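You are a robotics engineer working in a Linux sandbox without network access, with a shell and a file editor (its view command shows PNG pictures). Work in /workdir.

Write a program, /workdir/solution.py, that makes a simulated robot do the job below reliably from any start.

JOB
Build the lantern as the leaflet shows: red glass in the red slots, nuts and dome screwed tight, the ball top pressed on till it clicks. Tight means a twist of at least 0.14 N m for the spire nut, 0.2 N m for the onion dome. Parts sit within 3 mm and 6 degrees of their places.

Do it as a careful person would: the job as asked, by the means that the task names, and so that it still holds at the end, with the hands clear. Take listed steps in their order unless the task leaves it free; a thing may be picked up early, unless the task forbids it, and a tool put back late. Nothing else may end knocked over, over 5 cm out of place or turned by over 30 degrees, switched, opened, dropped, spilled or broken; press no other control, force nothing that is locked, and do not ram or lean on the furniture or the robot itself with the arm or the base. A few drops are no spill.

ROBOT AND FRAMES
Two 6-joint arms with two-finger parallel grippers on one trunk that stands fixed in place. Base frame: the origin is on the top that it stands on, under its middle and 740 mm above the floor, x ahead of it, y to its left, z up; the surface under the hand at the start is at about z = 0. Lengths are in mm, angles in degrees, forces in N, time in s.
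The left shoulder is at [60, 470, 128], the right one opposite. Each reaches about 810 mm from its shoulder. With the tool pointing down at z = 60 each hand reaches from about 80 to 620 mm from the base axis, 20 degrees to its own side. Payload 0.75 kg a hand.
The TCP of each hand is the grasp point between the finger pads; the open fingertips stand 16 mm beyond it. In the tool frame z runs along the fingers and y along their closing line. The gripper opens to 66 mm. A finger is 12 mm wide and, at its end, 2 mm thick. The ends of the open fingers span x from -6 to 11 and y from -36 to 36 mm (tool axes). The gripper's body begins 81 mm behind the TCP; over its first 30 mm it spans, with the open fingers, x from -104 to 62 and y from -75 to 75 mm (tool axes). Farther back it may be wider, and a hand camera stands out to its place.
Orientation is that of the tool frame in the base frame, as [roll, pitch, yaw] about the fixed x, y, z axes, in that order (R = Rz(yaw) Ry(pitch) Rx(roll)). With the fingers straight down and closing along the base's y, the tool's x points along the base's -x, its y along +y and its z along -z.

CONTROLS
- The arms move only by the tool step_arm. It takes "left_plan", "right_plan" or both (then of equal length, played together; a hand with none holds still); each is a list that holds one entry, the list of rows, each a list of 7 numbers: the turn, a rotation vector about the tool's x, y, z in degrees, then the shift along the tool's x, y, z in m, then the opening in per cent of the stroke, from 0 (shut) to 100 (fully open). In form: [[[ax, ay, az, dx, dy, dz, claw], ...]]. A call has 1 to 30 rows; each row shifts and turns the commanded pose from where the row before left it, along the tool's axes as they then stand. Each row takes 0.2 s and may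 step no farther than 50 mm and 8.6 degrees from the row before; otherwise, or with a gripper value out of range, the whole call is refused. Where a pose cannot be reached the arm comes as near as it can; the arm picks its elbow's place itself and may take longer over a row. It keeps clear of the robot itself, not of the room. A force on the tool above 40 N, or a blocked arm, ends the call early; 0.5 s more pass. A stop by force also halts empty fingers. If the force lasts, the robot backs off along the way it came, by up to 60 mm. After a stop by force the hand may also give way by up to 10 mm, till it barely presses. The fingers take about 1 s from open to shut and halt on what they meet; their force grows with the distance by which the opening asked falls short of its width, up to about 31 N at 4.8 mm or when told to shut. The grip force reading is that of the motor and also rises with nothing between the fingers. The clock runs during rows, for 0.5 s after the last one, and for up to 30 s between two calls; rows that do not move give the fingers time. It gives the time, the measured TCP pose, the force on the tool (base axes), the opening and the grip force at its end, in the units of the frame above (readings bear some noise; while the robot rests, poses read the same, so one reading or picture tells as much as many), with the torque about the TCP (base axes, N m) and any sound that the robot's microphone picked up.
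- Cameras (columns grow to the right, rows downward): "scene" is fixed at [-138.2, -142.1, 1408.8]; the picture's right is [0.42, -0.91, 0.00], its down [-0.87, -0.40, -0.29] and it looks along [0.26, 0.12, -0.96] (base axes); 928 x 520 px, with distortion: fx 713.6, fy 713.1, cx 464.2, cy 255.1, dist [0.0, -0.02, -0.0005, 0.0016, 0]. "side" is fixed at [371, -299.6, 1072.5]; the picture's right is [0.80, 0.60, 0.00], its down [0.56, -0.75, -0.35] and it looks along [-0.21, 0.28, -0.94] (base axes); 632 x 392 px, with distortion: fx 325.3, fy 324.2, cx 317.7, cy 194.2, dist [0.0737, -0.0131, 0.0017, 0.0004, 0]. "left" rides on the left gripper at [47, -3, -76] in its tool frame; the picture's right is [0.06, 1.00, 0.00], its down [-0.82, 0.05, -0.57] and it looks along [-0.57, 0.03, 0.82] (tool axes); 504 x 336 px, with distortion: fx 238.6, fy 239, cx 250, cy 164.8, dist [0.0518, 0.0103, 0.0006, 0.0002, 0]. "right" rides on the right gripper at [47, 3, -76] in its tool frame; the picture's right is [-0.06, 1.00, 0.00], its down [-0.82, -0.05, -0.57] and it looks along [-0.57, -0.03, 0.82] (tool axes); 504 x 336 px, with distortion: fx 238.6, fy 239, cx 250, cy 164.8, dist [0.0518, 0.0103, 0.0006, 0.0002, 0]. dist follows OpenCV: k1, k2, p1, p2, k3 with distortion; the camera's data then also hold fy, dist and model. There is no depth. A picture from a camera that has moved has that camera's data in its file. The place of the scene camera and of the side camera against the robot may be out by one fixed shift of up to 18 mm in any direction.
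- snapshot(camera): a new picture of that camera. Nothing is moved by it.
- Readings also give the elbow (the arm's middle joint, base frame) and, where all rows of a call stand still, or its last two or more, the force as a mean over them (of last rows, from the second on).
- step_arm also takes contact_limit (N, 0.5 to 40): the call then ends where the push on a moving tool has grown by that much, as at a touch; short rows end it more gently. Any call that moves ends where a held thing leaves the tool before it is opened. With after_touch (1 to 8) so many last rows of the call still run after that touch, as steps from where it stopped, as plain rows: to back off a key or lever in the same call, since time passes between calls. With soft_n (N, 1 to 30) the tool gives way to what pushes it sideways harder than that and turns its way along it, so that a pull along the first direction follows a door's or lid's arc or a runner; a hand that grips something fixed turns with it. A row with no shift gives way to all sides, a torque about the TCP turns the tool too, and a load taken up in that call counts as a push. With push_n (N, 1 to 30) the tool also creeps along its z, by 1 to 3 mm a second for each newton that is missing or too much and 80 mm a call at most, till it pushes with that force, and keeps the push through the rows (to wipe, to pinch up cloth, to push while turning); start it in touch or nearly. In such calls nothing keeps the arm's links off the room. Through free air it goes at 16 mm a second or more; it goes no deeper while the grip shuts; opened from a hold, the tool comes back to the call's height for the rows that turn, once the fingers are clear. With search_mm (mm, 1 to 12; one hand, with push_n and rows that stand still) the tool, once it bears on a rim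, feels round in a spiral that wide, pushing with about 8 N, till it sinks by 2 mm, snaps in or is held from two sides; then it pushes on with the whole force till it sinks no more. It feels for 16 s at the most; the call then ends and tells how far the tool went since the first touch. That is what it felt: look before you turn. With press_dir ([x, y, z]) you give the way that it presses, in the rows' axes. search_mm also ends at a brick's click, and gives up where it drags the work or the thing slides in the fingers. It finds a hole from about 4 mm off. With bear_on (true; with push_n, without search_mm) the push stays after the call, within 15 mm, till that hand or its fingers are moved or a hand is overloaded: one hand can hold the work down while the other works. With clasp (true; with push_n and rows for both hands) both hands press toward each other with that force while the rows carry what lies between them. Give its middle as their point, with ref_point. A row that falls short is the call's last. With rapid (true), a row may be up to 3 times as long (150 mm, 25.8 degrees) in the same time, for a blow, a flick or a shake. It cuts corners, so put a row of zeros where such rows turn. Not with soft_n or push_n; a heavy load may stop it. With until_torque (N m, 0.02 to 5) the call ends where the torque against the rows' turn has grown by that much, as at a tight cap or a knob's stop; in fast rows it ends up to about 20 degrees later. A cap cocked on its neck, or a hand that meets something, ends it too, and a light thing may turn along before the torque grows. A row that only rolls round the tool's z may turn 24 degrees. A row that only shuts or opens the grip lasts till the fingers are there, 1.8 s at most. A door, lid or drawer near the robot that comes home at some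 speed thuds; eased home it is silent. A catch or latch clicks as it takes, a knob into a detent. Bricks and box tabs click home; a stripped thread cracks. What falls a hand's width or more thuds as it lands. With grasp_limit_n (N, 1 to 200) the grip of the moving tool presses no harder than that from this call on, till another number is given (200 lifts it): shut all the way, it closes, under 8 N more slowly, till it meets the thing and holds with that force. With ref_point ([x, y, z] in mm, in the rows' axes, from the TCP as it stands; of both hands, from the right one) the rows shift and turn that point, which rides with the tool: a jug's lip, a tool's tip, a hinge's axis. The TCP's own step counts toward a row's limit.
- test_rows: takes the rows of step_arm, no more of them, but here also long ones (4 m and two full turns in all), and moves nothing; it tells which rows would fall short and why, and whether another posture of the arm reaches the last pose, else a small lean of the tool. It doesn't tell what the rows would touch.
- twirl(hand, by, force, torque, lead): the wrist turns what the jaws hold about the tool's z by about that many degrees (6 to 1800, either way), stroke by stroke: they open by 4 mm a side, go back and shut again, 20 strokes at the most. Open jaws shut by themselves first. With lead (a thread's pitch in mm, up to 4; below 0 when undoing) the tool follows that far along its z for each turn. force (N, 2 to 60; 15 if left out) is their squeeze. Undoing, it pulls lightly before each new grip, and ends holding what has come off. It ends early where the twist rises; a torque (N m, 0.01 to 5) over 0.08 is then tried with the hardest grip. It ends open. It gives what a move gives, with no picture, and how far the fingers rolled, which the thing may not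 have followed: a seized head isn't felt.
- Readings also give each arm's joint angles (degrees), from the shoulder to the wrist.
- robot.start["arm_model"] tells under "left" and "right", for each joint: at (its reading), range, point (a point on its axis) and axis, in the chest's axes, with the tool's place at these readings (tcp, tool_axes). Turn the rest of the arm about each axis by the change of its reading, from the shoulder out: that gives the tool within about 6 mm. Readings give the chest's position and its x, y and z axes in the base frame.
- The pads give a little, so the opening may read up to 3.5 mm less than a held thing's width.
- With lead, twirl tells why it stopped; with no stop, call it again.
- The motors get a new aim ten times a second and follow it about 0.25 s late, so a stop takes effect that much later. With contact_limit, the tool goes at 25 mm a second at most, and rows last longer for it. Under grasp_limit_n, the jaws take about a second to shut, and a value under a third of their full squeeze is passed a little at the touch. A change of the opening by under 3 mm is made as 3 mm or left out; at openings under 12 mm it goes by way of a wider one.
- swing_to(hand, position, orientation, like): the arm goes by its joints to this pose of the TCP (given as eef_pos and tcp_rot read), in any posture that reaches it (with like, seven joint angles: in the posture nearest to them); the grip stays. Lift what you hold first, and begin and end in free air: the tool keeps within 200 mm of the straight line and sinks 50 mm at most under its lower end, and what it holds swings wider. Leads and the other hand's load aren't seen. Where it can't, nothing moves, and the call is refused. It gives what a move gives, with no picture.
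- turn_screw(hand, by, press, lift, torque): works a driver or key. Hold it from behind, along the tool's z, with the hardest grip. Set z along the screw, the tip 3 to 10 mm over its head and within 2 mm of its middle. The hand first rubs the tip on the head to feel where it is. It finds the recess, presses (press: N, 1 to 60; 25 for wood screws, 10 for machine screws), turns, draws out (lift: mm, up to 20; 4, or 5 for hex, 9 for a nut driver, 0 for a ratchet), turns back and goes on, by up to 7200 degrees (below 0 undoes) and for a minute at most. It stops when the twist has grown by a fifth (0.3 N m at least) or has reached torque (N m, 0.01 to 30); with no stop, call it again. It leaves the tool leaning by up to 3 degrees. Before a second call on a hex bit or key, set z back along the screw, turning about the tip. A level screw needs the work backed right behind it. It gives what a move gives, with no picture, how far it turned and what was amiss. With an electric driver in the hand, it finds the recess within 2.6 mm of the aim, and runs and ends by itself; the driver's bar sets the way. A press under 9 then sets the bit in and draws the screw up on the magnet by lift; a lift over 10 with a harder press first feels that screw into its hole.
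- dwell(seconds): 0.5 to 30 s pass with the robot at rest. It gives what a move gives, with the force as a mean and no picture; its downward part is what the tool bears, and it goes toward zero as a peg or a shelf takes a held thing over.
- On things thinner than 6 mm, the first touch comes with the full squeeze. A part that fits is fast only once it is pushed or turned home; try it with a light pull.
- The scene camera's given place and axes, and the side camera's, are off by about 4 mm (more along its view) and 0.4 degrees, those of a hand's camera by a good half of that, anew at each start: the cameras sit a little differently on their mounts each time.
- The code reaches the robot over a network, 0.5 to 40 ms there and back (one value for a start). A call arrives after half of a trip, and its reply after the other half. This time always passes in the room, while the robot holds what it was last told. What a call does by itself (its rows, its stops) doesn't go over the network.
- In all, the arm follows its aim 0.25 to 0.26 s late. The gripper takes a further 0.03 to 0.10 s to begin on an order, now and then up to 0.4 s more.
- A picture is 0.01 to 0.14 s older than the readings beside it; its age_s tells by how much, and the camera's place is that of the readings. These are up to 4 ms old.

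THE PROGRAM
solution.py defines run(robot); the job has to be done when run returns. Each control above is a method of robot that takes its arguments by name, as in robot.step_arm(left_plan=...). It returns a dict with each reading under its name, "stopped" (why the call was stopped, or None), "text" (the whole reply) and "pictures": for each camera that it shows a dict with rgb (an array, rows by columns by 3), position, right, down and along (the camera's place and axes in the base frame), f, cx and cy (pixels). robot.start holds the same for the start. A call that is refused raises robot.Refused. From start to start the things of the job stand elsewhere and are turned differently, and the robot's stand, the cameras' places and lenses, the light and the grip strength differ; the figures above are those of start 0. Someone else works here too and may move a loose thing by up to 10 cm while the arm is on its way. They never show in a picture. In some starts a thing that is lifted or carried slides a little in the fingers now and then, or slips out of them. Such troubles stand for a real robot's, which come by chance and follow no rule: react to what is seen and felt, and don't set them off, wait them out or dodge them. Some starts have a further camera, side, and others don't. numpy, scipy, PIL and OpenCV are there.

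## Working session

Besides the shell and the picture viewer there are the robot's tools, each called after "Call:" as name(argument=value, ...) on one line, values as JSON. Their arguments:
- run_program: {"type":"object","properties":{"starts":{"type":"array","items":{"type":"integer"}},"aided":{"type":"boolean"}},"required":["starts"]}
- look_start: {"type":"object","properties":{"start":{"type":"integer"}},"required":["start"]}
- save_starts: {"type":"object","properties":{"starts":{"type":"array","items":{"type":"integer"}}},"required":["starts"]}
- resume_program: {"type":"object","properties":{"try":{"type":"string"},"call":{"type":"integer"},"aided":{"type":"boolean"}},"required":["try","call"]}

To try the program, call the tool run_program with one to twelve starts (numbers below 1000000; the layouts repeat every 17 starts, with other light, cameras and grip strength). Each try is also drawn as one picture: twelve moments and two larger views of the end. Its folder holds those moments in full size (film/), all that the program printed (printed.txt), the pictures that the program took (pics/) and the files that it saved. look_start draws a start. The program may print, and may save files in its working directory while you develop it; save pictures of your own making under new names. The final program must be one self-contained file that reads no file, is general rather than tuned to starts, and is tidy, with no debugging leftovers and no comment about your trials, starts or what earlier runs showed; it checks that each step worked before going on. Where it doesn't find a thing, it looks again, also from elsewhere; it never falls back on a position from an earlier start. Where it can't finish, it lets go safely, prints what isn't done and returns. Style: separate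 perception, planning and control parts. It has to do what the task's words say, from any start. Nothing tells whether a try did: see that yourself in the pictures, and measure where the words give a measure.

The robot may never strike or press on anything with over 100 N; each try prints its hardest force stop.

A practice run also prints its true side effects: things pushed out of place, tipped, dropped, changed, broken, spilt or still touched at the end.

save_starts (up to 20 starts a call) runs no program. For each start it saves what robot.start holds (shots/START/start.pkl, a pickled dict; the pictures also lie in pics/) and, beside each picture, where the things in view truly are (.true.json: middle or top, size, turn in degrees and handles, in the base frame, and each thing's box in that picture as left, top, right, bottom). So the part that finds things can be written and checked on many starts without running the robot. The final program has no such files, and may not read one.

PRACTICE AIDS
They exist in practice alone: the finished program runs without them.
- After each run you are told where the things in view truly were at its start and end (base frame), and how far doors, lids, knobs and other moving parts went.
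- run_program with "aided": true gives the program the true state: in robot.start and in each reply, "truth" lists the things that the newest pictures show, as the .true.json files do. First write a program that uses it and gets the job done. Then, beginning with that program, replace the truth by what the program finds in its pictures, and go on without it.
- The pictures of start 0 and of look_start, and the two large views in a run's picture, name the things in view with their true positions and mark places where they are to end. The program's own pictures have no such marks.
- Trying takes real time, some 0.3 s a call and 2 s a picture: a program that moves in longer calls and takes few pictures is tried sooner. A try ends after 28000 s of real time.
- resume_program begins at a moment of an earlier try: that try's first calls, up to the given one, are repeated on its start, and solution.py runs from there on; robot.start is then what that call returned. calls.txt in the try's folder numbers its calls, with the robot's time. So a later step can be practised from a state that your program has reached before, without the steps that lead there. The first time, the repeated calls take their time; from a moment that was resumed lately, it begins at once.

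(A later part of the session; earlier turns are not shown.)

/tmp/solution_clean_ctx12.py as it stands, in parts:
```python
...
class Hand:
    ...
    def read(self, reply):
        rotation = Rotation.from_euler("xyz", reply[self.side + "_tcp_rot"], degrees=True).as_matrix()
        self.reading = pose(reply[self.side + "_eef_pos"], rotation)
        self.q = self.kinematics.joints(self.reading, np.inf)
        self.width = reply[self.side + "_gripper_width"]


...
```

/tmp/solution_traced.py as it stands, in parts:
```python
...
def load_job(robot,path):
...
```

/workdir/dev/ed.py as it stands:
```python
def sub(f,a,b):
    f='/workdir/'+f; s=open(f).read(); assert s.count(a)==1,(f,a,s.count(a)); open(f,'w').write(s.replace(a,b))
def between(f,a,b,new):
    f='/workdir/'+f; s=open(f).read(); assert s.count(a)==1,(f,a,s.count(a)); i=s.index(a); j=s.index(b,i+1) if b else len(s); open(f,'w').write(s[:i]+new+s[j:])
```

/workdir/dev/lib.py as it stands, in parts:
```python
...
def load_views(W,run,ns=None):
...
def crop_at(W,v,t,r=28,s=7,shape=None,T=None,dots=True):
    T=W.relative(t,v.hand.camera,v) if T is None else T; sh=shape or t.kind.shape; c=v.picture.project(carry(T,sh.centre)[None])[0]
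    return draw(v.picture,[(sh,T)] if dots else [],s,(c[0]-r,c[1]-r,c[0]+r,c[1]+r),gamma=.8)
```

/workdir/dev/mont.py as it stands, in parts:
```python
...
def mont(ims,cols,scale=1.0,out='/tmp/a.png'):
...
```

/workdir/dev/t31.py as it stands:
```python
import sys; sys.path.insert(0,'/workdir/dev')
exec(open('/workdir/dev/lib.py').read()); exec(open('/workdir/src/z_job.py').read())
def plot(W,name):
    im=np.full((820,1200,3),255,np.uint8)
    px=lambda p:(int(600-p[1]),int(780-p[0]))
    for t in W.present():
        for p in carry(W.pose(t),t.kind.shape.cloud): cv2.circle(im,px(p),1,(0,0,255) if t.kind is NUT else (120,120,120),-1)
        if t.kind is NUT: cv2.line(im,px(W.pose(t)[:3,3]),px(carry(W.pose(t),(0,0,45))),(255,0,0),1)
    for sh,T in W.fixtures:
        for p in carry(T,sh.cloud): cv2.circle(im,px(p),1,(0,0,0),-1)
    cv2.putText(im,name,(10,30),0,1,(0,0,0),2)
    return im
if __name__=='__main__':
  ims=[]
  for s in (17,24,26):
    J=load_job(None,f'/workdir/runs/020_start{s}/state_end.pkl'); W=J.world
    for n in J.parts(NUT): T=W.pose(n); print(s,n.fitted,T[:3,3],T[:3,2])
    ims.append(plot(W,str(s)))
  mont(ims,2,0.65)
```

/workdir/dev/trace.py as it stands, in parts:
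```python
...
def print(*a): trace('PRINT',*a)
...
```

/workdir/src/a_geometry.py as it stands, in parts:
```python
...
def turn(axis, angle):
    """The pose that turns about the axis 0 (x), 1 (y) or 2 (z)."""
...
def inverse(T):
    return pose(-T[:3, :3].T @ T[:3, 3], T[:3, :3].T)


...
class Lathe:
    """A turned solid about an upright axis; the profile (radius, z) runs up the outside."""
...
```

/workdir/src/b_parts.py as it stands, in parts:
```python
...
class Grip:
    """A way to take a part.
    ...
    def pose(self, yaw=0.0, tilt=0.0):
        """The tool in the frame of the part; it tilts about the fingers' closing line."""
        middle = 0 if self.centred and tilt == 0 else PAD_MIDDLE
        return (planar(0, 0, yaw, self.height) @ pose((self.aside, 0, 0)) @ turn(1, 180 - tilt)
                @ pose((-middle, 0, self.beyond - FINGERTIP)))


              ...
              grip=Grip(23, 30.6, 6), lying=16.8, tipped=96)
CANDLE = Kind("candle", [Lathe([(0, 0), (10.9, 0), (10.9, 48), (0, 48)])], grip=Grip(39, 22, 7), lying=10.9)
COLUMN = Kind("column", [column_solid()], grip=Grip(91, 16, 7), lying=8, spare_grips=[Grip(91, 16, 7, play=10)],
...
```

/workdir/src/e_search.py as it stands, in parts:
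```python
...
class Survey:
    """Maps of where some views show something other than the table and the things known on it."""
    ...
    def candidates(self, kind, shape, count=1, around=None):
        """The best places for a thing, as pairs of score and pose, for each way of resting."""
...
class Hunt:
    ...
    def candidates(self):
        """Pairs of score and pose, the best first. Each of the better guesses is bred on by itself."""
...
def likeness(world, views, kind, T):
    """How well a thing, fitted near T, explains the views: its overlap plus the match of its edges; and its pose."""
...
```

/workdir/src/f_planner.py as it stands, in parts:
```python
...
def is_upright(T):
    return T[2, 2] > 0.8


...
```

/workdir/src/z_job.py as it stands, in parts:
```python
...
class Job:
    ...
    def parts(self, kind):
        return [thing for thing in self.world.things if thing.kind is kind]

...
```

View /tmp/a.png

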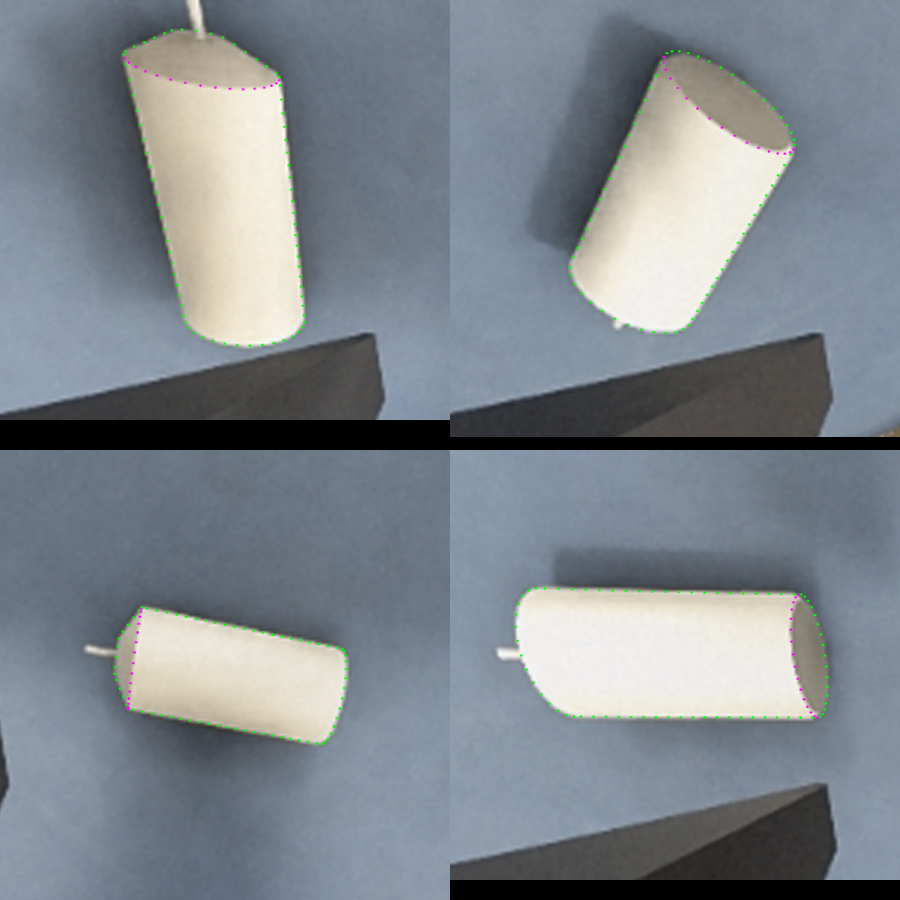

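```bash
cd /workdir && export OMP_NUM_THREADS=1 OPENBLAS_NUM_THREADS=1 && python3 - <<'E'
exec(open('/workdir/dev/ed.py').read())
sub('src/b_parts.py','Lathe([(0, 0), (10.9, 0), (10.9, 48), (0, 48)])], grip=Grip(39, 22, 7), lying=10.9)','Lathe([(0, 0), (10.8, 0), (10.8, 45.2), (4.2, 49), (0, 49)])], grip=Grip(38, 22, 7), lying=10.9)')
E
for s in 3 8 11 14; do echo == $s; grep -n "identify\|SEEN\|STOOD" runs/034_start$s/trace.txt | grep -i "ball'\?, (1\.[2-9]\|candle', (1\.[2-9]\|SEEN\|STOOD" | grep -v socket | cut -d: -f2- | cut -c1-170; done; grep -n "reverse" src/*.py
```

```text
== 3
[73 138s] identify [402.32  52.03  10.  ] [('candle', (1.81), 1), ('nut', (0.82), 1), ('ball', (0.81), 0)]
[82 158s] identify [452.32 -89.52  10.  ] [('ball', (1.68), 1), ('ball', (1.47), 0), ('nut', (1.13), 1)]
[134 265s] identify [ 389.65 -241.35   10.  ] [('ball', (1.58), 0), ('ball', (1.27), 1), ('nut', (1.05), 0)]
[134 265s] SEEN ball [ 388.35 -242.34    8.72] tilt 73.02 head 173.38 
[167 305s] identify [ 395.55 -244.53   10.  ] [('ball', (1.69), 1), ('ball', (1.4), 0), ('nut', (1.14), 1)]
[167 305s] STOOD ball [ 395.16 -244.93   11.05] tilt 0.06 head 110.38 
[194 350s] identify [167.16 139.28  10.  ] [('candle', (1.67), 1), ('ball', (0.91), 1), ('ball', (0.86), 0)]
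[194 350s] SEEN candle [167.45 138.36  23.62] tilt 0.57 head -83.28 TRUE short candle [168.0, 137.0, 29.0] yaw 80.0 tilt 0 z [0.0, 57.0]
[204 370s] identify [167.66 139.21  10.  ] [('candle', (1.77), 1), ('ball', (0.86), 0), ('ball', (0.84), 1)]
[204 370s] STOOD candle [167.11 138.71  23.25] tilt 0.50 head 89.58 TRUE short candle [168.0, 137.0, 29.0] yaw 80.0 tilt 0 z [0.0, 57.0]
[259 471s] identify [ 400.07 -239.87   10.  ] [('ball', (1.37), 0), ('nut', (1.06), 1), ('ball', (1.0), 1)]
[259 471s] SEEN ball [ 401.63 -239.66    9.  ] tilt 73.09 head 16.82 
[296 516s] identify [ 394.4  -245.57   10.  ] [('ball', (1.7), 1), ('ball', (1.41), 0), ('nut', (1.11), 1)]
[296 516s] STOOD ball [ 395.15 -245.59   10.77] tilt 0.05 head -110.45 
[322 571s] identify [162.1  119.62  10.  ] [('candle', (1.66), 0), ('ball', (0.98), 0), ('ball', (0.96), 1)]
[326 579s] SEEN candle [162.67 122.01  11.03] tilt 89.77 head 70.14 TRUE short candle [162.0, 115.0, 11.0] yaw -20.0 tilt 90 z [-3.0, 25.0]
[360 627s] identify [114.  126.3  10. ] [('candle', (1.69), 0), ('ball', (1.05), 0), ('ball', (0.88), 1)]
[399 686s] identify [176.72  80.11  10.  ] [('candle', (1.71), 0), ('ball', (1.03), 0), ('ball', (0.88), 1)]
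[454 767s] identify [152.73  70.82  10.  ] [('candle', (1.7), 0), ('ball', (1.15), 0), ('ball', (0.89), 1)]
[511 845s] identify [154.01 115.64  10.  ] [('candle', (1.78), 1), ('ball', (0.96), 0), ('ball', (0.85), 1)]
[511 845s] STOOD candle [154.54 115.88  23.38] tilt 0.36 head -77.34 TRUE short candle [155.0, 114.0, 29.0] yaw -84.0 tilt 0 z [0.0, 57.0]
[570 954s] identify [ 410.15 -195.22   10.  ] [('ball', (1.63), 0), ('ball', (1.35), 1), ('nut', (1.03), 0)]
[570 954s] SEEN ball [ 409.83 -197.4     9.57] tilt 73.04 head -102.72 
[600 994s] identify [ 395.09 -243.58   10.  ] [('ball', (1.63), 1), ('ball', (1.37), 0), ('nut', (1.12), 1)]
[600 994s] STOOD ball [ 394.78 -244.15   11.07] tilt 0.02 head 172.24 
== 8
[74 144s] identify [ 411.78 -118.16   10.  ] [('candle', (1.81), 1), ('nut', (0.84), 1), ('ball', (0.83), 0)]
[82 160s] identify [ 383.6 -201.1   10. ] [('ball', (1.6), 1), ('ball', (1.41), 0), ('nut', (1.1), 1)]
[124 230s] identify [ 351.56 -221.12   10.  ] [('ball', (1.21), 0), ('ball', (1.03), 1), ('nut', (0.97), 1)]
[124 230s] SEEN ball [ 351.17 -221.05    9.65] tilt 73.06 head -135.63 
[157 271s] identify [ 310.52 -199.3    10.  ] [('ball', (1.37), 0), ('ball', (1.14), 1), ('nut', (1.01), 0)]
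[157 271s] STOOD ball [ 308.68 -200.74    9.2 ] tilt 73.04 head -144.22 
[180 308s] identify [ 396.35 -172.43   10.  ] [('candle', (1.56), 0), ('ball', (0.9), 1), ('ball', (0.85), 0)]
[184 317s] SEEN candle [ 395.01 -171.54   11.04] tilt 89.72 head -89.68 TRUE short candle [404.0, -177.0, 11.0] yaw -179.0 tilt 90 z [-4.0, 26.0]
[218 362s] STOOD candle [ 395.13 -156.8    23.69] tilt 0.49 head -142.91 TRUE short candle [403.0, -157.0, 29.0] yaw 43.0 tilt 0 z [0.0, 57.0]
[272 452s] identify [ 394.76 -174.16   10.  ] [('candle', (1.56), 0), ('ball', (1.04), 0), ('ball', (0.91), 1)]
[276 462s] SEEN candle [ 393.53 -173.43   11.12] tilt 89.72 head -91.30 TRUE short candle [402.0, -179.0, 11.0] yaw 179.0 tilt 90 z [-1.0, 23.0]
[310 507s] STOOD candle [ 394.85 -156.81   23.61] tilt 0.51 head -143.30 TRUE short candle [402.0, -157.0, 29.0] yaw 65.0 tilt 0 z [0.0, 57.0]
== 11
[90 173s] identify [497.09 -76.41  10.  ] [('ball', (1.52), 1), ('ball', (1.37), 0), ('nut', (1.21), 1)]
[120 228s] identify [ 338.53 -231.64   10.  ] [('ball', (1.53), 1), ('ball', (1.23), 0), ('nut', (1.15), 1)]
[120 228s] SEEN ball [ 339.38 -230.61   10.58] tilt 0.07 head 73.90 
[130 245s] identify [ 338.74 -231.62   10.  ] [('ball', (1.67), 1), ('ball', (1.47), 0), ('nut', (1.21), 1)]
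[130 245s] STOOD ball [ 339.44 -230.73   10.64] tilt 0.04 head 82.39 
[156 283s] identify [ 416.1  -306.52   10.  ] [('candle', (1.49), 0), ('ball', (1.07), 0), ('ball', (0.91), 1)]
[160 289s] SEEN candle [ 415.66 -305.76   10.22] tilt 90.06 head 176.05 TRUE short candle [419.0, -310.0, 11.0] yaw -95.0 tilt 90 z [-1.0, 24.0]
[190 332s] identify [ 435.22 -323.88   10.  ] [('candle', (1.45), 0), ('ball', (0.99), 0), ('ball', (0.88), 1)]
[223 377s] identify [ 394.54 -319.96   10.  ] [('candle', (1.74), 1), ('ball', (0.95), 1), ('nut', (0.89), 1)]
[223 377s] STOOD candle [ 394.14 -319.23   23.54] tilt 0.41 head -176.09 TRUE short candle [393.0, -323.0, 29.0] yaw 177.0 tilt 0 z [0.0, 57.0]
[277 469s] identify [ 341.93 -229.61   10.  ] [('ball', (1.47), 0), ('nut', (1.06), 1), ('ball', (1.02), 1)]
[277 469s] SEEN ball [ 342.72 -230.05    9.03] tilt 73.02 head 5.83 
[306 508s] identify [ 320.56 -215.08   10.  ] [('ball', (1.63), 1), ('ball', (1.48), 0), ('nut', (1.2), 1)]
[306 508s] STOOD ball [ 321.04 -214.31   10.91] tilt 0.05 head 81.18 
[328 542s] identify [ 412.72 -324.2    10.  ] [('candle', (1.6), 0), ('ball', (1.03), 0), ('ball', (0.93), 1)]
[332 550s] SEEN candle [ 412.65 -323.21   10.96] tilt 89.75 head 173.47 TRUE short candle [415.0, -327.0, 11.0] yaw 83.0 tilt 90 z [-1.0, 23.0]
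[369 596s] identify [ 438.83 -363.47   10.  ] [('candle', (1.62), 0), ('ball', (1.01), 0), ('ball', (0.97), 1)]
[407 644s] identify [ 386.66 -366.2    10.  ] [('candle', (1.52), 0), ('ball', (1.04), 0), ('ball', (0.9), 1)]
[443 693s] identify [ 403.33 -368.11   10.  ] [('candle', (1.69), 0), ('ball', (1.01), 0), ('ball', (0.92), 1)]
[480 738s] STOOD candle [ 410.1  -335.02   23.93] tilt 0.78 head 38.58 TRUE short candle [408.0, -339.0, 29.0] yaw 10.0 tilt 0 z [0.0, 57.0]
[534 838s] identify [ 300.39 -223.85   10.  ] [('ball', (1.33), 1), ('ball', (1.18), 0), ('nut', (1.02), 1)]
[534 838s] SEEN ball [ 300.47 -224.23    9.91] tilt 0.05 head 84.58 
[544 855s] STOOD ball [ 300.33 -224.3     9.64] tilt 0.05 head 84.48 
== 14
[83 160s] identify [ 464.15 -110.96   10.  ] [('candle', (1.77), 1), ('ball', (0.87), 1), ('ball', (0.85), 0)]
[87 167s] identify [ 418.01 -235.31   10.  ] [('ball', (1.62), 1), ('ball', (1.45), 0), ('nut', (1.13), 1)]
[123 234s] identify [ 388.76 -271.36   10.  ] [('ball', (1.31), 1), ('ball', (1.25), 0), ('nut', (1.06), 1)]
[123 234s] SEEN ball [ 389.25 -271.82   10.12] tilt 0.11 head -168.75 
[133 251s] identify [ 388.35 -271.49   10.  ] [('ball', (1.47), 0), ('ball', (1.42), 1), ('nut', (1.12), 1)]
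[133 251s] STOOD ball [ 388.7  -269.62    9.48] tilt 72.97 head -69.76 
[156 284s] identify [ 433.25 -165.9    10.  ] [('candle', (1.79), 0), ('ball', (1.1), 0), ('ball', (0.91), 1)]
[160 291s] SEEN candle [ 432.05 -166.95   11.03] tilt 89.59 head -68.81 TRUE short candle [433.0, -165.0, 11.0] yaw 21.0 tilt 90 z [-1.0, 24.0]
[194 332s] identify [ 262.75 -198.62   10.  ] [('candle', (1.57), 0), ('ball', (1.1), 0), ('ball', (0.96), 1)]
[234 388s] identify [ 285.14 -209.59   10.  ] [('candle', (1.72), 0), ('ball', (1.01), 0), ('ball', (0.91), 1)]
[267 429s] identify [ 304.39 -197.79   10.  ] [('candle', (1.83), 1), ('ball', (0.91), 0), ('ball', (0.84), 1)]
[267 429s] STOOD candle [ 305.1  -198.31   23.55] tilt 0.45 head -174.81 TRUE short candle [306.0, -201.0, 29.0] yaw 40.0 tilt 0 z [0.0, 57.0]
[321 517s] identify [ 322.47 -204.97   10.  ] [('candle', (1.73), 0), ('ball', (1.1), 0), ('ball', (0.96), 1)]
[325 526s] SEEN candle [ 321.72 -205.16   10.99] tilt 89.97 head -19.29 TRUE short candle [328.0, -209.0, 11.0] yaw -110.0 tilt 90 z [-2.0, 24.0]
[356 569s] identify [ 303.79 -197.38   10.  ] [('candle', (1.82), 1), ('ball', (0.99), 1), ('ball', (0.97), 0)]
[356 569s] STOOD candle [ 304.58 -198.47   23.55] tilt 0.46 head 48.92 TRUE short candle [306.0, -201.0, 29.0] yaw -22.0 tilt 0 z [0.0, 57.0]
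src/d_world.py:152:    def reverse(self, thing):
src/f_planner.py:473:            world.reverse(part)
src/f_planner.py:477:            world.reverse(part)
src/h_lookout.py:231:        self.world.reverse(candle)
src/h_lookout.py:234:            self.world.reverse(candle)
```

```bash
cd /workdir && export OMP_NUM_THREADS=1 OPENBLAS_NUM_THREADS=1 && cat > dev/t61.py <<'E'
exec(open('/workdir/dev/t31.py').read().split("\nif __name__")[0])
cases={3:('seen326',[(322,162.1,119.6),(360,114,126.3),(399,176.7,80.1),(454,152.7,70.8)]),8:('seen184',[(180,396.3,-172.4),(272,394.8,-174.2)]),
 11:('seen160',[(156,416.1,-306.5),(190,435.2,-323.9),(328,412.7,-324.2),(369,438.8,-363.5),(407,386.7,-366.2),(443,403.3,-368.1)]),14:('seen160',[(156,433.2,-165.9),(194,262.7,-198.6),(234,285.1,-209.6),(321,322.5,-205)])}
ims=[]
for s,(st,cs) in cases.items():
    run=f'034_start{s}'
    J=load_job(None,f'/workdir/runs/{run}/state_{st}.pkl'); W=J.world; c=J.parts(CANDLE)[0]; c.lost=True
    for n,x,y in cs:
        V=list(load_views(W,run,{n-2,n}).values()); p=np.array([x,y,10.])
        sv=Survey(W,V,(p[:2]-85,p[:2]+85),1.0)
        T=[T for _,T in sv.candidates(CANDLE,CANDLE.shape,around=p) if not is_upright(T)][0]
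        r=[likeness(W,V,CANDLE,U) for U in (T,T@pose(2*CANDLE.shape.centre)@turn(0,180))]
        print(s,n,len(V),[round(a,2) for a,_ in r])
        T=max(r,key=lambda a:a[0])[1]
        ims.append(cv2.resize(crop_at(W,V[0],c,r=70,s=2,T=inverse(W.pose(V[0].hand.camera,V[0]))@T),(280,280)))
mont(ims,4,1)
E
python3 dev/t61.py
```

```text
3 322 2 [np.float64(1.72), np.float64(1.78)]
3 360 2 [np.float64(1.79), np.float64(1.71)]
3 399 2 [np.float64(1.79), np.float64(1.73)]
3 454 2 [np.float64(1.79), np.float64(1.76)]
8 180 2 [np.float64(1.7), np.float64(1.59)]
8 272 2 [np.float64(1.62), np.float64(1.7)]
11 156 2 [np.float64(1.66), np.float64(1.54)]
11 190 2 [np.float64(1.64), np.float64(1.53)]
11 328 2 [np.float64(1.64), np.float64(1.71)]
11 369 2 [np.float64(1.77), np.float64(1.67)]
11 407 2 [np.float64(1.68), np.float64(1.58)]
11 443 2 [np.float64(1.77), np.float64(1.72)]
14 156 2 [np.float64(1.81), np.float64(1.84)]
14 194 2 [np.float64(1.67), np.float64(1.8)]
14 234 2 [np.float64(1.79), np.float64(1.71)]
14 321 2 [np.float64(1.71), np.float64(1.79)]
```

View /tmp/a.png

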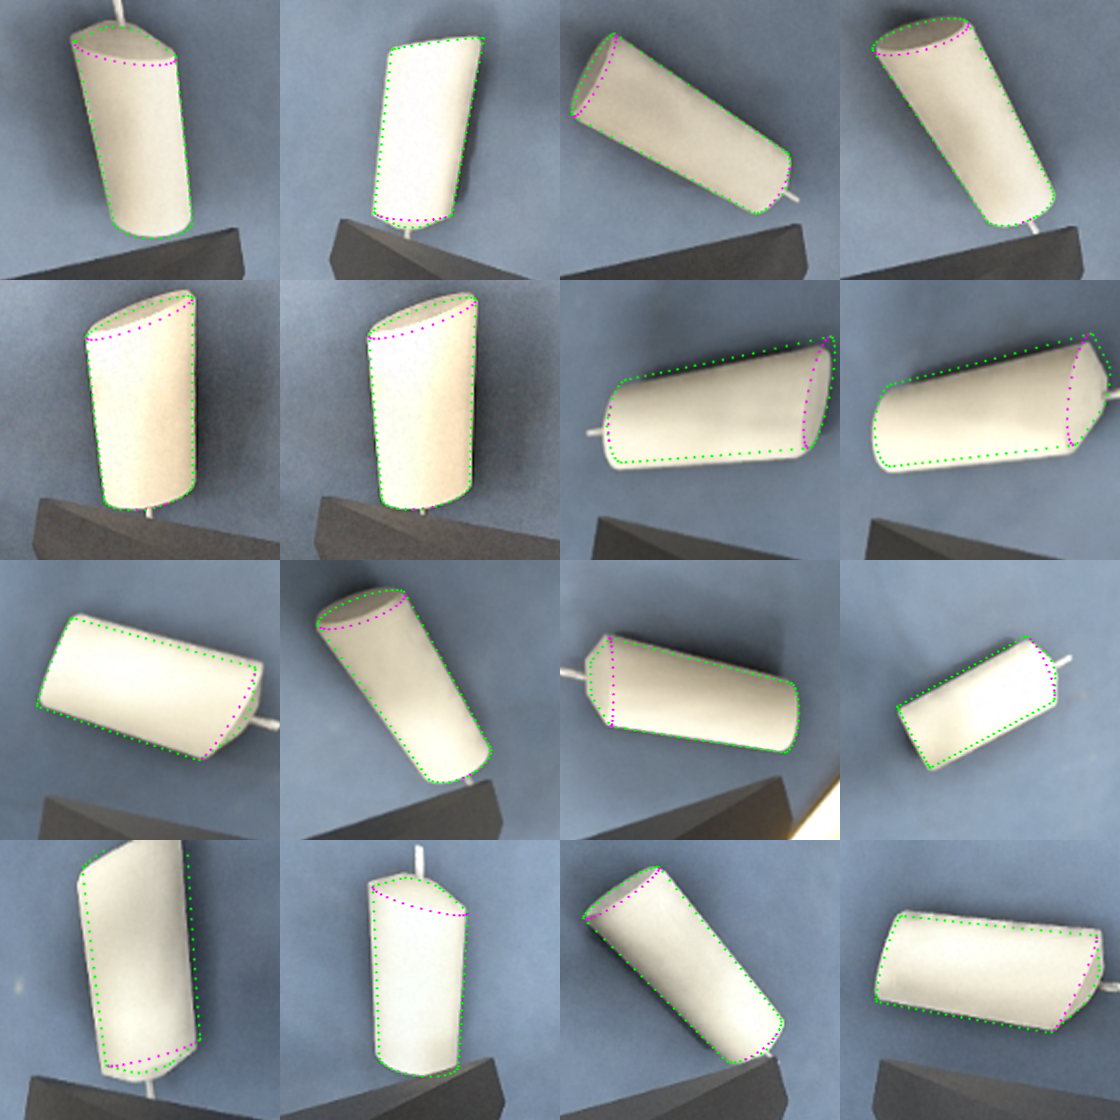

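```bash
cd /workdir && sed -n 215,481p src/f_planner.py
```

```text
def grip_choices(kind, start, goal, seat):
    """The tilts with which a part may be held, each with the lean that the part may be left with, and a cost."""
    screwed, pressed = kind in (NUT, DOME) and goal.host is not None, kind is BALL and goal.host is not None
    if not is_upright(seat):
        choices = [(tilt, 0, ((tilt - 90) / 25) ** 2) for tilt in (90, 82, 98, 72, 108, 60, 120)]
    elif not is_upright(start):
        tilts = (32, 38, 44, 52) if kind is BALL else (42, 46, 52, 58)
        leans = (2, 6, 12, 18) if kind in (NUT, BALL) else (0, 0)
        choices = [] if screwed or pressed or kind is PANEL else [(tilt, lean, (lean / 12) ** 2 + 4 * kind.is_long)
                                                                  for tilt, lean in zip(tilts, leans)]
    else:
        choices = [(tilt, 0, (tilt / 25) ** 2) for tilt in ((0,) if screwed else (0, 10, 20, 28, 36, 44))]
    return [(sign * tilt, sign * lean, cost + 0.4 * (sign < 0 and is_upright(start)))
            for tilt, lean, cost in choices for sign in ((1, -1) if tilt else (1,))]


def tip_heights(T, opening):
    return carry(T, list(itertools.product((-2, 8), (-opening / 2 - 2, opening / 2 + 2), (FINGERTIP,))))[:, 2]


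def off_the_table(start, hold, opening):
    """A hold on a part at the pose start, raised by as much as the open fingertips would be in the table."""
    return inverse(start) @ lifted(start @ hold, max(0.1 - tip_heights(start @ hold, opening).min(), 0))


def plan_move(world, part, start, source, goal):
    """The best way to bring a part from the pose start, at the place source (if any), to the place goal."""
    for grip in (part.kind.grip, *(part.kind.spare_grips if source is None else ())):
        move = plan_move_with(world, part, grip, start, source, goal)
        if move.hand:
            break
    return move


def plan_move_with(world, part, grip, start, source, goal):
    """The best such way with one grip. A part that is to be laid down may be taken askew; it turns between the pads."""
    kind, seat, best = part.kind, goal.pose(world), Move(np.inf)
    yaws1, yaws2 = [grip.yaws if is_upright(T) else (0, 180) for T in (start, seat)]
    slants = [(0, 0)] if is_upright(seat) else list(itertools.product((0, -9, 9), (0, -12, 12, -24, 24)))
    way_out, way_in = [-HOVER * DOWN, *(source.way(world) if source else ())], goal.way(world)
    holders = [source.holder] if source and source.holder else []
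    for hand in world.hands.values():
        if any(holder.side == hand.side for holder in holders):
            continue
        taking = Space(world, hand, grip.opening, [part], holders, grasping=source is None)
        leaving = Space(world, hand, grip.release, [part], [])
        for (tilt, lean, cost), (roll, skew) in itertools.product(grip_choices(kind, start, goal, seat), slants):
            cost += 0.6 * (np.abs(hand.q - PARKED).max() < 12) + abs(roll) / 30 + abs(skew) / 4
            if cost >= best.cost:
                continue
            leaning = pose((0, 0, grip.width / 2 * np.sin(abs(lean) * RAD))) @ turn(1, lean)
            holds = {yaw + roll: grip.pose(yaw + roll, tilt) @ turn(2, skew) for yaw in yaws1}
            if kind is COLUMN:
                holds = {yaw: off_the_table(start, hold, grip.opening) for yaw, hold in holds.items()}
            picks = [(yaw, *approach_cost(taking, start @ hold, way_out)) for yaw, hold in holds.items()]
            picks = [pick for pick in picks if pick[1] < np.inf]
            puts = [(yaw, *approach_cost(leaving, seat @ turn(2, yaw) @ leaning @ grip.pose(0, tilt), way_in))
                    for yaw in yaws2 if picks]
            for (yaw1, cost1, q1), (yaw2, cost2, q2) in itertools.product(picks, puts):
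                if cost2 < np.inf and (yaw2 - yaw1) % (kind.period or 1) == 0:
                    total = cost + cost1 + cost2 + (effort(hand.q, q1) + effort(q1, q2)) / 6
                    if total < best.cost:
                        best = Move(total, hand, grip, holds[yaw1], goal, goal.rest @ turn(2, yaw2) @ leaning @ turn(2, -yaw1))
    return best


def low_holds(world, part, start, hand):
    """The best few ways for a hand to pick up a fallen long part below its top, as triples of cost, grip and hold."""
    picks = []
    for rank, grip in enumerate(part.kind.low_grips):
        taking = Space(world, hand, grip.opening, [part], [], grasping=True)
        for yaw, tilt in itertools.product(grip.yaws, (90, -90, 75, -75, 60, -60, 105, -105)):
            hold = grip.pose(yaw, tilt)
            slant, tips = angle_between((start @ hold)[:3, 2], DOWN), tip_heights(start @ hold, grip.opening)
            uneven = np.ptp(tips) if tips.min() < -0.9 else 0
            if slant < 50 and uneven < 5.5:
                hold = off_the_table(start, hold, grip.opening)
                cost = approach_cost(taking, start @ hold, [-HOVER * DOWN])[0] + uneven / 2
                picks.append((cost + (slant / 30) ** 2 + ((abs(tilt) - 90) / 25) ** 2 + rank / 4, grip, hold))
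    return sorted((pick for pick in picks if pick[0] < np.inf), key=lambda pick: pick[0])[:6]


def plan_fetches(world, part, start, hand):
    """The best few ways for a hand to pick up a fallen long part and hold it upright where the other hand reaches it."""
    taker = Space(world, next(other for other in world.hands.values() if other is not hand), 0, [part], [])
    takes = [part.kind.grip.pose(yaw, tilt) for yaw in range(0, 360, part.kind.period or 90) for tilt in (-20, 20)]
    fetches = []
    for cost, grip, hold in low_holds(world, part, start, hand):
        space, offers = Space(world, hand, grip.release, [part], []), []
        for x, y, z, yaw in itertools.product((170, 230, 290), (-60, 0, 60), (150, 200), range(0, 360, 20)):
            seat = planar(x, y, yaw, z)
            q = space.joints(seat @ hold)
            if q is not None and space.room(seat @ hold, 25) >= 25:
                hard = all(taker.joints(lifted(seat @ take, HOVER)) is None for take in takes)
                offers.append((4 * strain(q) + (abs(y) + z - 150) / 100 + abs(x - 230) / 200 + 3 * hard, seat, q))
        for extra, seat, q in sorted(offers, key=lambda offer: offer[0])[:2]:
            holder = copy.copy(hand)
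            holder.q, holder.width = q, grip.width
            fetches.append(Move(cost + extra, hand, grip, hold, Place(None, seat, holder=holder), seat))
    return sorted(fetches, key=lambda fetch: fetch.cost)[:5]


def plan_return(world, part, move):
    """The move that undoes the start of a move of a part that is at rest now; None for one that a hand holds."""
    if isinstance(part.parent, Hand):
        return None
    place = part.place or Place(None, world.pose(part))
    return Move(0, move.hand, move.grip, move.hold, place, world.relative(part, place.host))


def plan_set_down(world, part, hand):
    """A tool pose that rests a held part on the table: upright if it is held by its top, else under the upright tool."""
    held, space = world.relative(part, hand), Space(world, hand, part.grip.release, [part], [])
    tool = pose(rotation=held[:3, :3].T) if held[2, 2] < -0.5 else pointing(0, 0, 0)
    tool = lifted(tool, -min(carry(tool @ held, part.kind.shape.cloud)[:, 2].min(), tip_heights(tool, 0).min()))
    options = [spot.rest @ turn(2, yaw) @ tool for spot in free_spots(world, part, Place(None, world.pose(part)), 8)
               for yaw in range(0, 360, 30)]
    return min(options, key=lambda T: approach_cost(space, T, [-HOVER * DOWN])[0])


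def free_spots(world, part, goal, count):
    """Places on the table with room round them, near a part and its goal; every other one is well within both arms' reach."""
    spots = np.array(list(itertools.product(range(110, 520, 15), range(-440, 440, 15))), float)
    room = cKDTree(world.cloud([part])[:, :2]).query(spots)[0] - (30 if part.kind.is_long else part.kind.shape.high[0])
    near, far = np.sort([np.linalg.norm(spots - h.kinematics.shoulder[:2], axis=1) for h in world.hands.values()], axis=0)
    costs = (sum(np.linalg.norm(spots - T[:2, 3], axis=1) for T in (world.pose(part), goal.pose(world))) / 400
             + np.maximum(70 - room, 0) / 20 + np.where(room < 20, np.inf, 0))
    places = []
    while len(places) < count and costs.min() < np.inf:
        spot = spots[np.argmin(costs + (np.maximum(far - 520, 0) / 15 if len(places) % 2 else np.abs(near - 360) / 150))]
        places.append(Place(None, planar(*spot)))
        costs[np.linalg.norm(spots - spot, axis=1) < 60] = np.inf
    return places


def lying_at(world, kind, spot):
    """Places for a part to lie at a spot, across the way to the nearer arm, from where it is easily stood up."""
    toward = min((hand.kinematics.shoulder - spot.rest[:3, 3] for hand in world.hands.values()), key=np.linalg.norm)
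    return [Place(None, spot.rest @ turn(2, heading(toward) + angle) @ resting_poses(kind)[1][0]) for angle in (75, -75)]


def cheapest_route(world, part, start, source, routes):
    """The first move of the cheapest of some routes, which are lists of places, with the cost of the whole route."""
    best = Move(np.inf)
    for route in routes:
        moves, total, T, last = [], 2.0 * len(route), start, source
        for place in route:
            if total + len(route) - len(moves) < best.cost:
                moves.append(plan_move(world, part, T, last, place))
                total, T, last = total + moves[-1].cost, place.pose(world), place
        if len(moves) == len(route) and total < best.cost:
            best, best.cost = moves[0], total
    return best


def plan_route(world, part, start, source, goal, stations):
    """The first move of the best way to bring a part to its goal: directly, or with new grips at stations or in the air."""
    routes = [[goal]] + [[station, goal] for station in stations]
    if not is_upright(start) and not part.kind.is_long:
        routes += [[place, station, goal] for station in stations for place in lying_at(world, part.kind, station)]
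    moves = [cheapest_route(world, part, start, source, routes)]
    if part.kind.is_long and part.parent is None:
        for hand in world.hands.values():
            for fetch in plan_fetches(world, part, start, hand):
                fetch.cost += cheapest_route(world, part, fetch.seat, fetch.place, routes).cost
                if fetch.cost < np.inf:
                    moves.append(fetch)
                    break
    return min(moves, key=lambda move: move.cost)


def plan_laying(world, part, hand, holds, place):
    """The first way to lay a long part down at a place that one of some low holds gives."""
    for (cost, grip, hold), yaw in itertools.product(holds, range(0, 360, part.kind.period or 15)):
        seat = place.rest @ turn(2, yaw)
        drop = max(0.1 - tip_heights(seat @ hold, grip.release).min(), 0)
        if drop < 6 and abs((seat @ hold)[2, 1]) < 0.15 and (seat @ hold)[2, 2] < -0.8:
            seat = lifted(seat, drop)
            cost += approach_cost(Space(world, hand, grip.release, [part], []), seat @ hold, place.way(world))[0]
            if cost < np.inf:
                return Move(cost, hand, grip, hold, place, seat)
    return Move(np.inf)


def plan_clearing(world, part, start, source, goal, stations):
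    """A move that lays a fallen long part in the open, from where it can be brought to its goal."""
    holds = {hand: low_holds(world, part, start, hand) for hand in world.hands.values()}
    for spot in free_spots(world, part, goal, 10)[1::2]:
        for place in lying_at(world, part.kind, spot):
            moves = [plan_laying(world, part, hand, holds[hand], place) for hand in holds]
            move = min(plan_move(world, part, start, source, place), *moves, key=lambda move: move.cost)
            if move.hand and plan_route(world, part, place.pose(world), place, goal, stations).hand:
                return move
    return Move(np.inf)


class Drag(Move):
    """A move in which a fallen part is dragged by a shift, under the fingertips."""

    OPENINGS = {PANEL: 30.0, COLUMN: 7.0}

    def __init__(self, cost, hand, part, start, hold, shift):
        end = pose(shift) @ start
        super().__init__(cost, hand, part.kind.grip, hold, Place(None, end), end)
        self.shift, self.opening = shift, self.OPENINGS[part.kind]


def drag_shifts(world, part):
    """Level shifts that take a fallen part to where it has more room without meeting anything, each with a cost."""
    start, others = world.pose(part), world.solids(without=[part])
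    points, tree = carry(lifted(start, 3), part.kind.shape.cloud[::3]), cKDTree(world.cloud([part])[:, :2])
    room, options = tree.query(points[:, :2])[0].min(), []
    for direction in heading(start[:, 2]) + np.arange(0, 360, 15):
        shifts = np.array([polar(length, direction) for length in range(0, 200, 4)])
        paths = points + shifts[:, None]
        met = within(others, paths.reshape(-1, 3)).reshape(paths.shape[:2]).sum(axis=1)
        free = np.minimum.accumulate((met <= met[0]) & np.all(on_the_table(world, paths[..., :2]) == paths[..., :2], axis=(1, 2)))
        for shift, path in zip(shifts[free][::3], paths[free][::3]):
            gain = min(tree.query(path[:, :2])[0].min(), 30) - room
            if gain > 9:
                options.append((np.linalg.norm(shift) / 60 - gain / 6, shift))
    return sorted(options, key=lambda option: option[0])


def plan_drag(world, part):
    """The best way to drag a long part that lies hemmed in into the open."""
    start, shape, opening = world.pose(part), part.kind.shape, Drag.OPENINGS[part.kind]
    middle, best = carry(start, shape.centre), Move(np.inf)
    if np.ptp(carry(start, shape.cloud)[:, 2]) > 45:
        return best
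    spaces = [Space(world, hand, opening, [part], []) for hand in world.hands.values()]
    for (cost, shift), space, yaw in itertools.product(drag_shifts(world, part)[:20], spaces, (0, 180)):
        across = heading(start[:, 2]) + yaw + 90 * (part.kind is PANEL)
        T = planar(*middle[:2], across, middle[2] + part.kind.lying + FINGERTIP) @ pointing(0, 0, 0) @ pose((-PAD_MIDDLE, 0, 0))
        if cost < best.cost:
            way = [share * shift - 2 * DOWN for share in np.linspace(0, 1, 9)]
            cost += approach_cost(space, T, [-HOVER * DOWN, shift - HOVER * DOWN, *way])[0]
            if cost < best.cost:
                best = Drag(cost, space.hand, part, start, inverse(start) @ T, shift)
    return best


def plan_next(world, part, goal, others):
    """The next move of a part towards its goal, where other places of its kind may serve as stations; or None.

    A long part that has fallen can have either end for its top.
    """
    if part.kind.is_long:
        stations = [place for place in others if all(thing.place is not place for thing in world.things)]
        attempts = [(plan_route, stations)] + [(plan_clearing, stations)] * (part.parent is None)
    else:
        spots = free_spots(world, part, goal, 16)
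        attempts = [(plan_route, spots[:6]), (plan_route, spots[6:])]
    for planner, stations in attempts:
        move = planner(world, part, world.pose(part), part.place, goal, stations)
        if part.kind.is_long and part.parent is None:
            world.reverse(part)
            other = planner(world, part, world.pose(part), part.place, goal, stations)
            if other.cost < move.cost:
                return other
            world.reverse(part)
        if move.hand:
            return move
    move = plan_drag(world, part) if part.kind.is_long and part.parent is None else Move(np.inf)
    return move if move.hand else None
```

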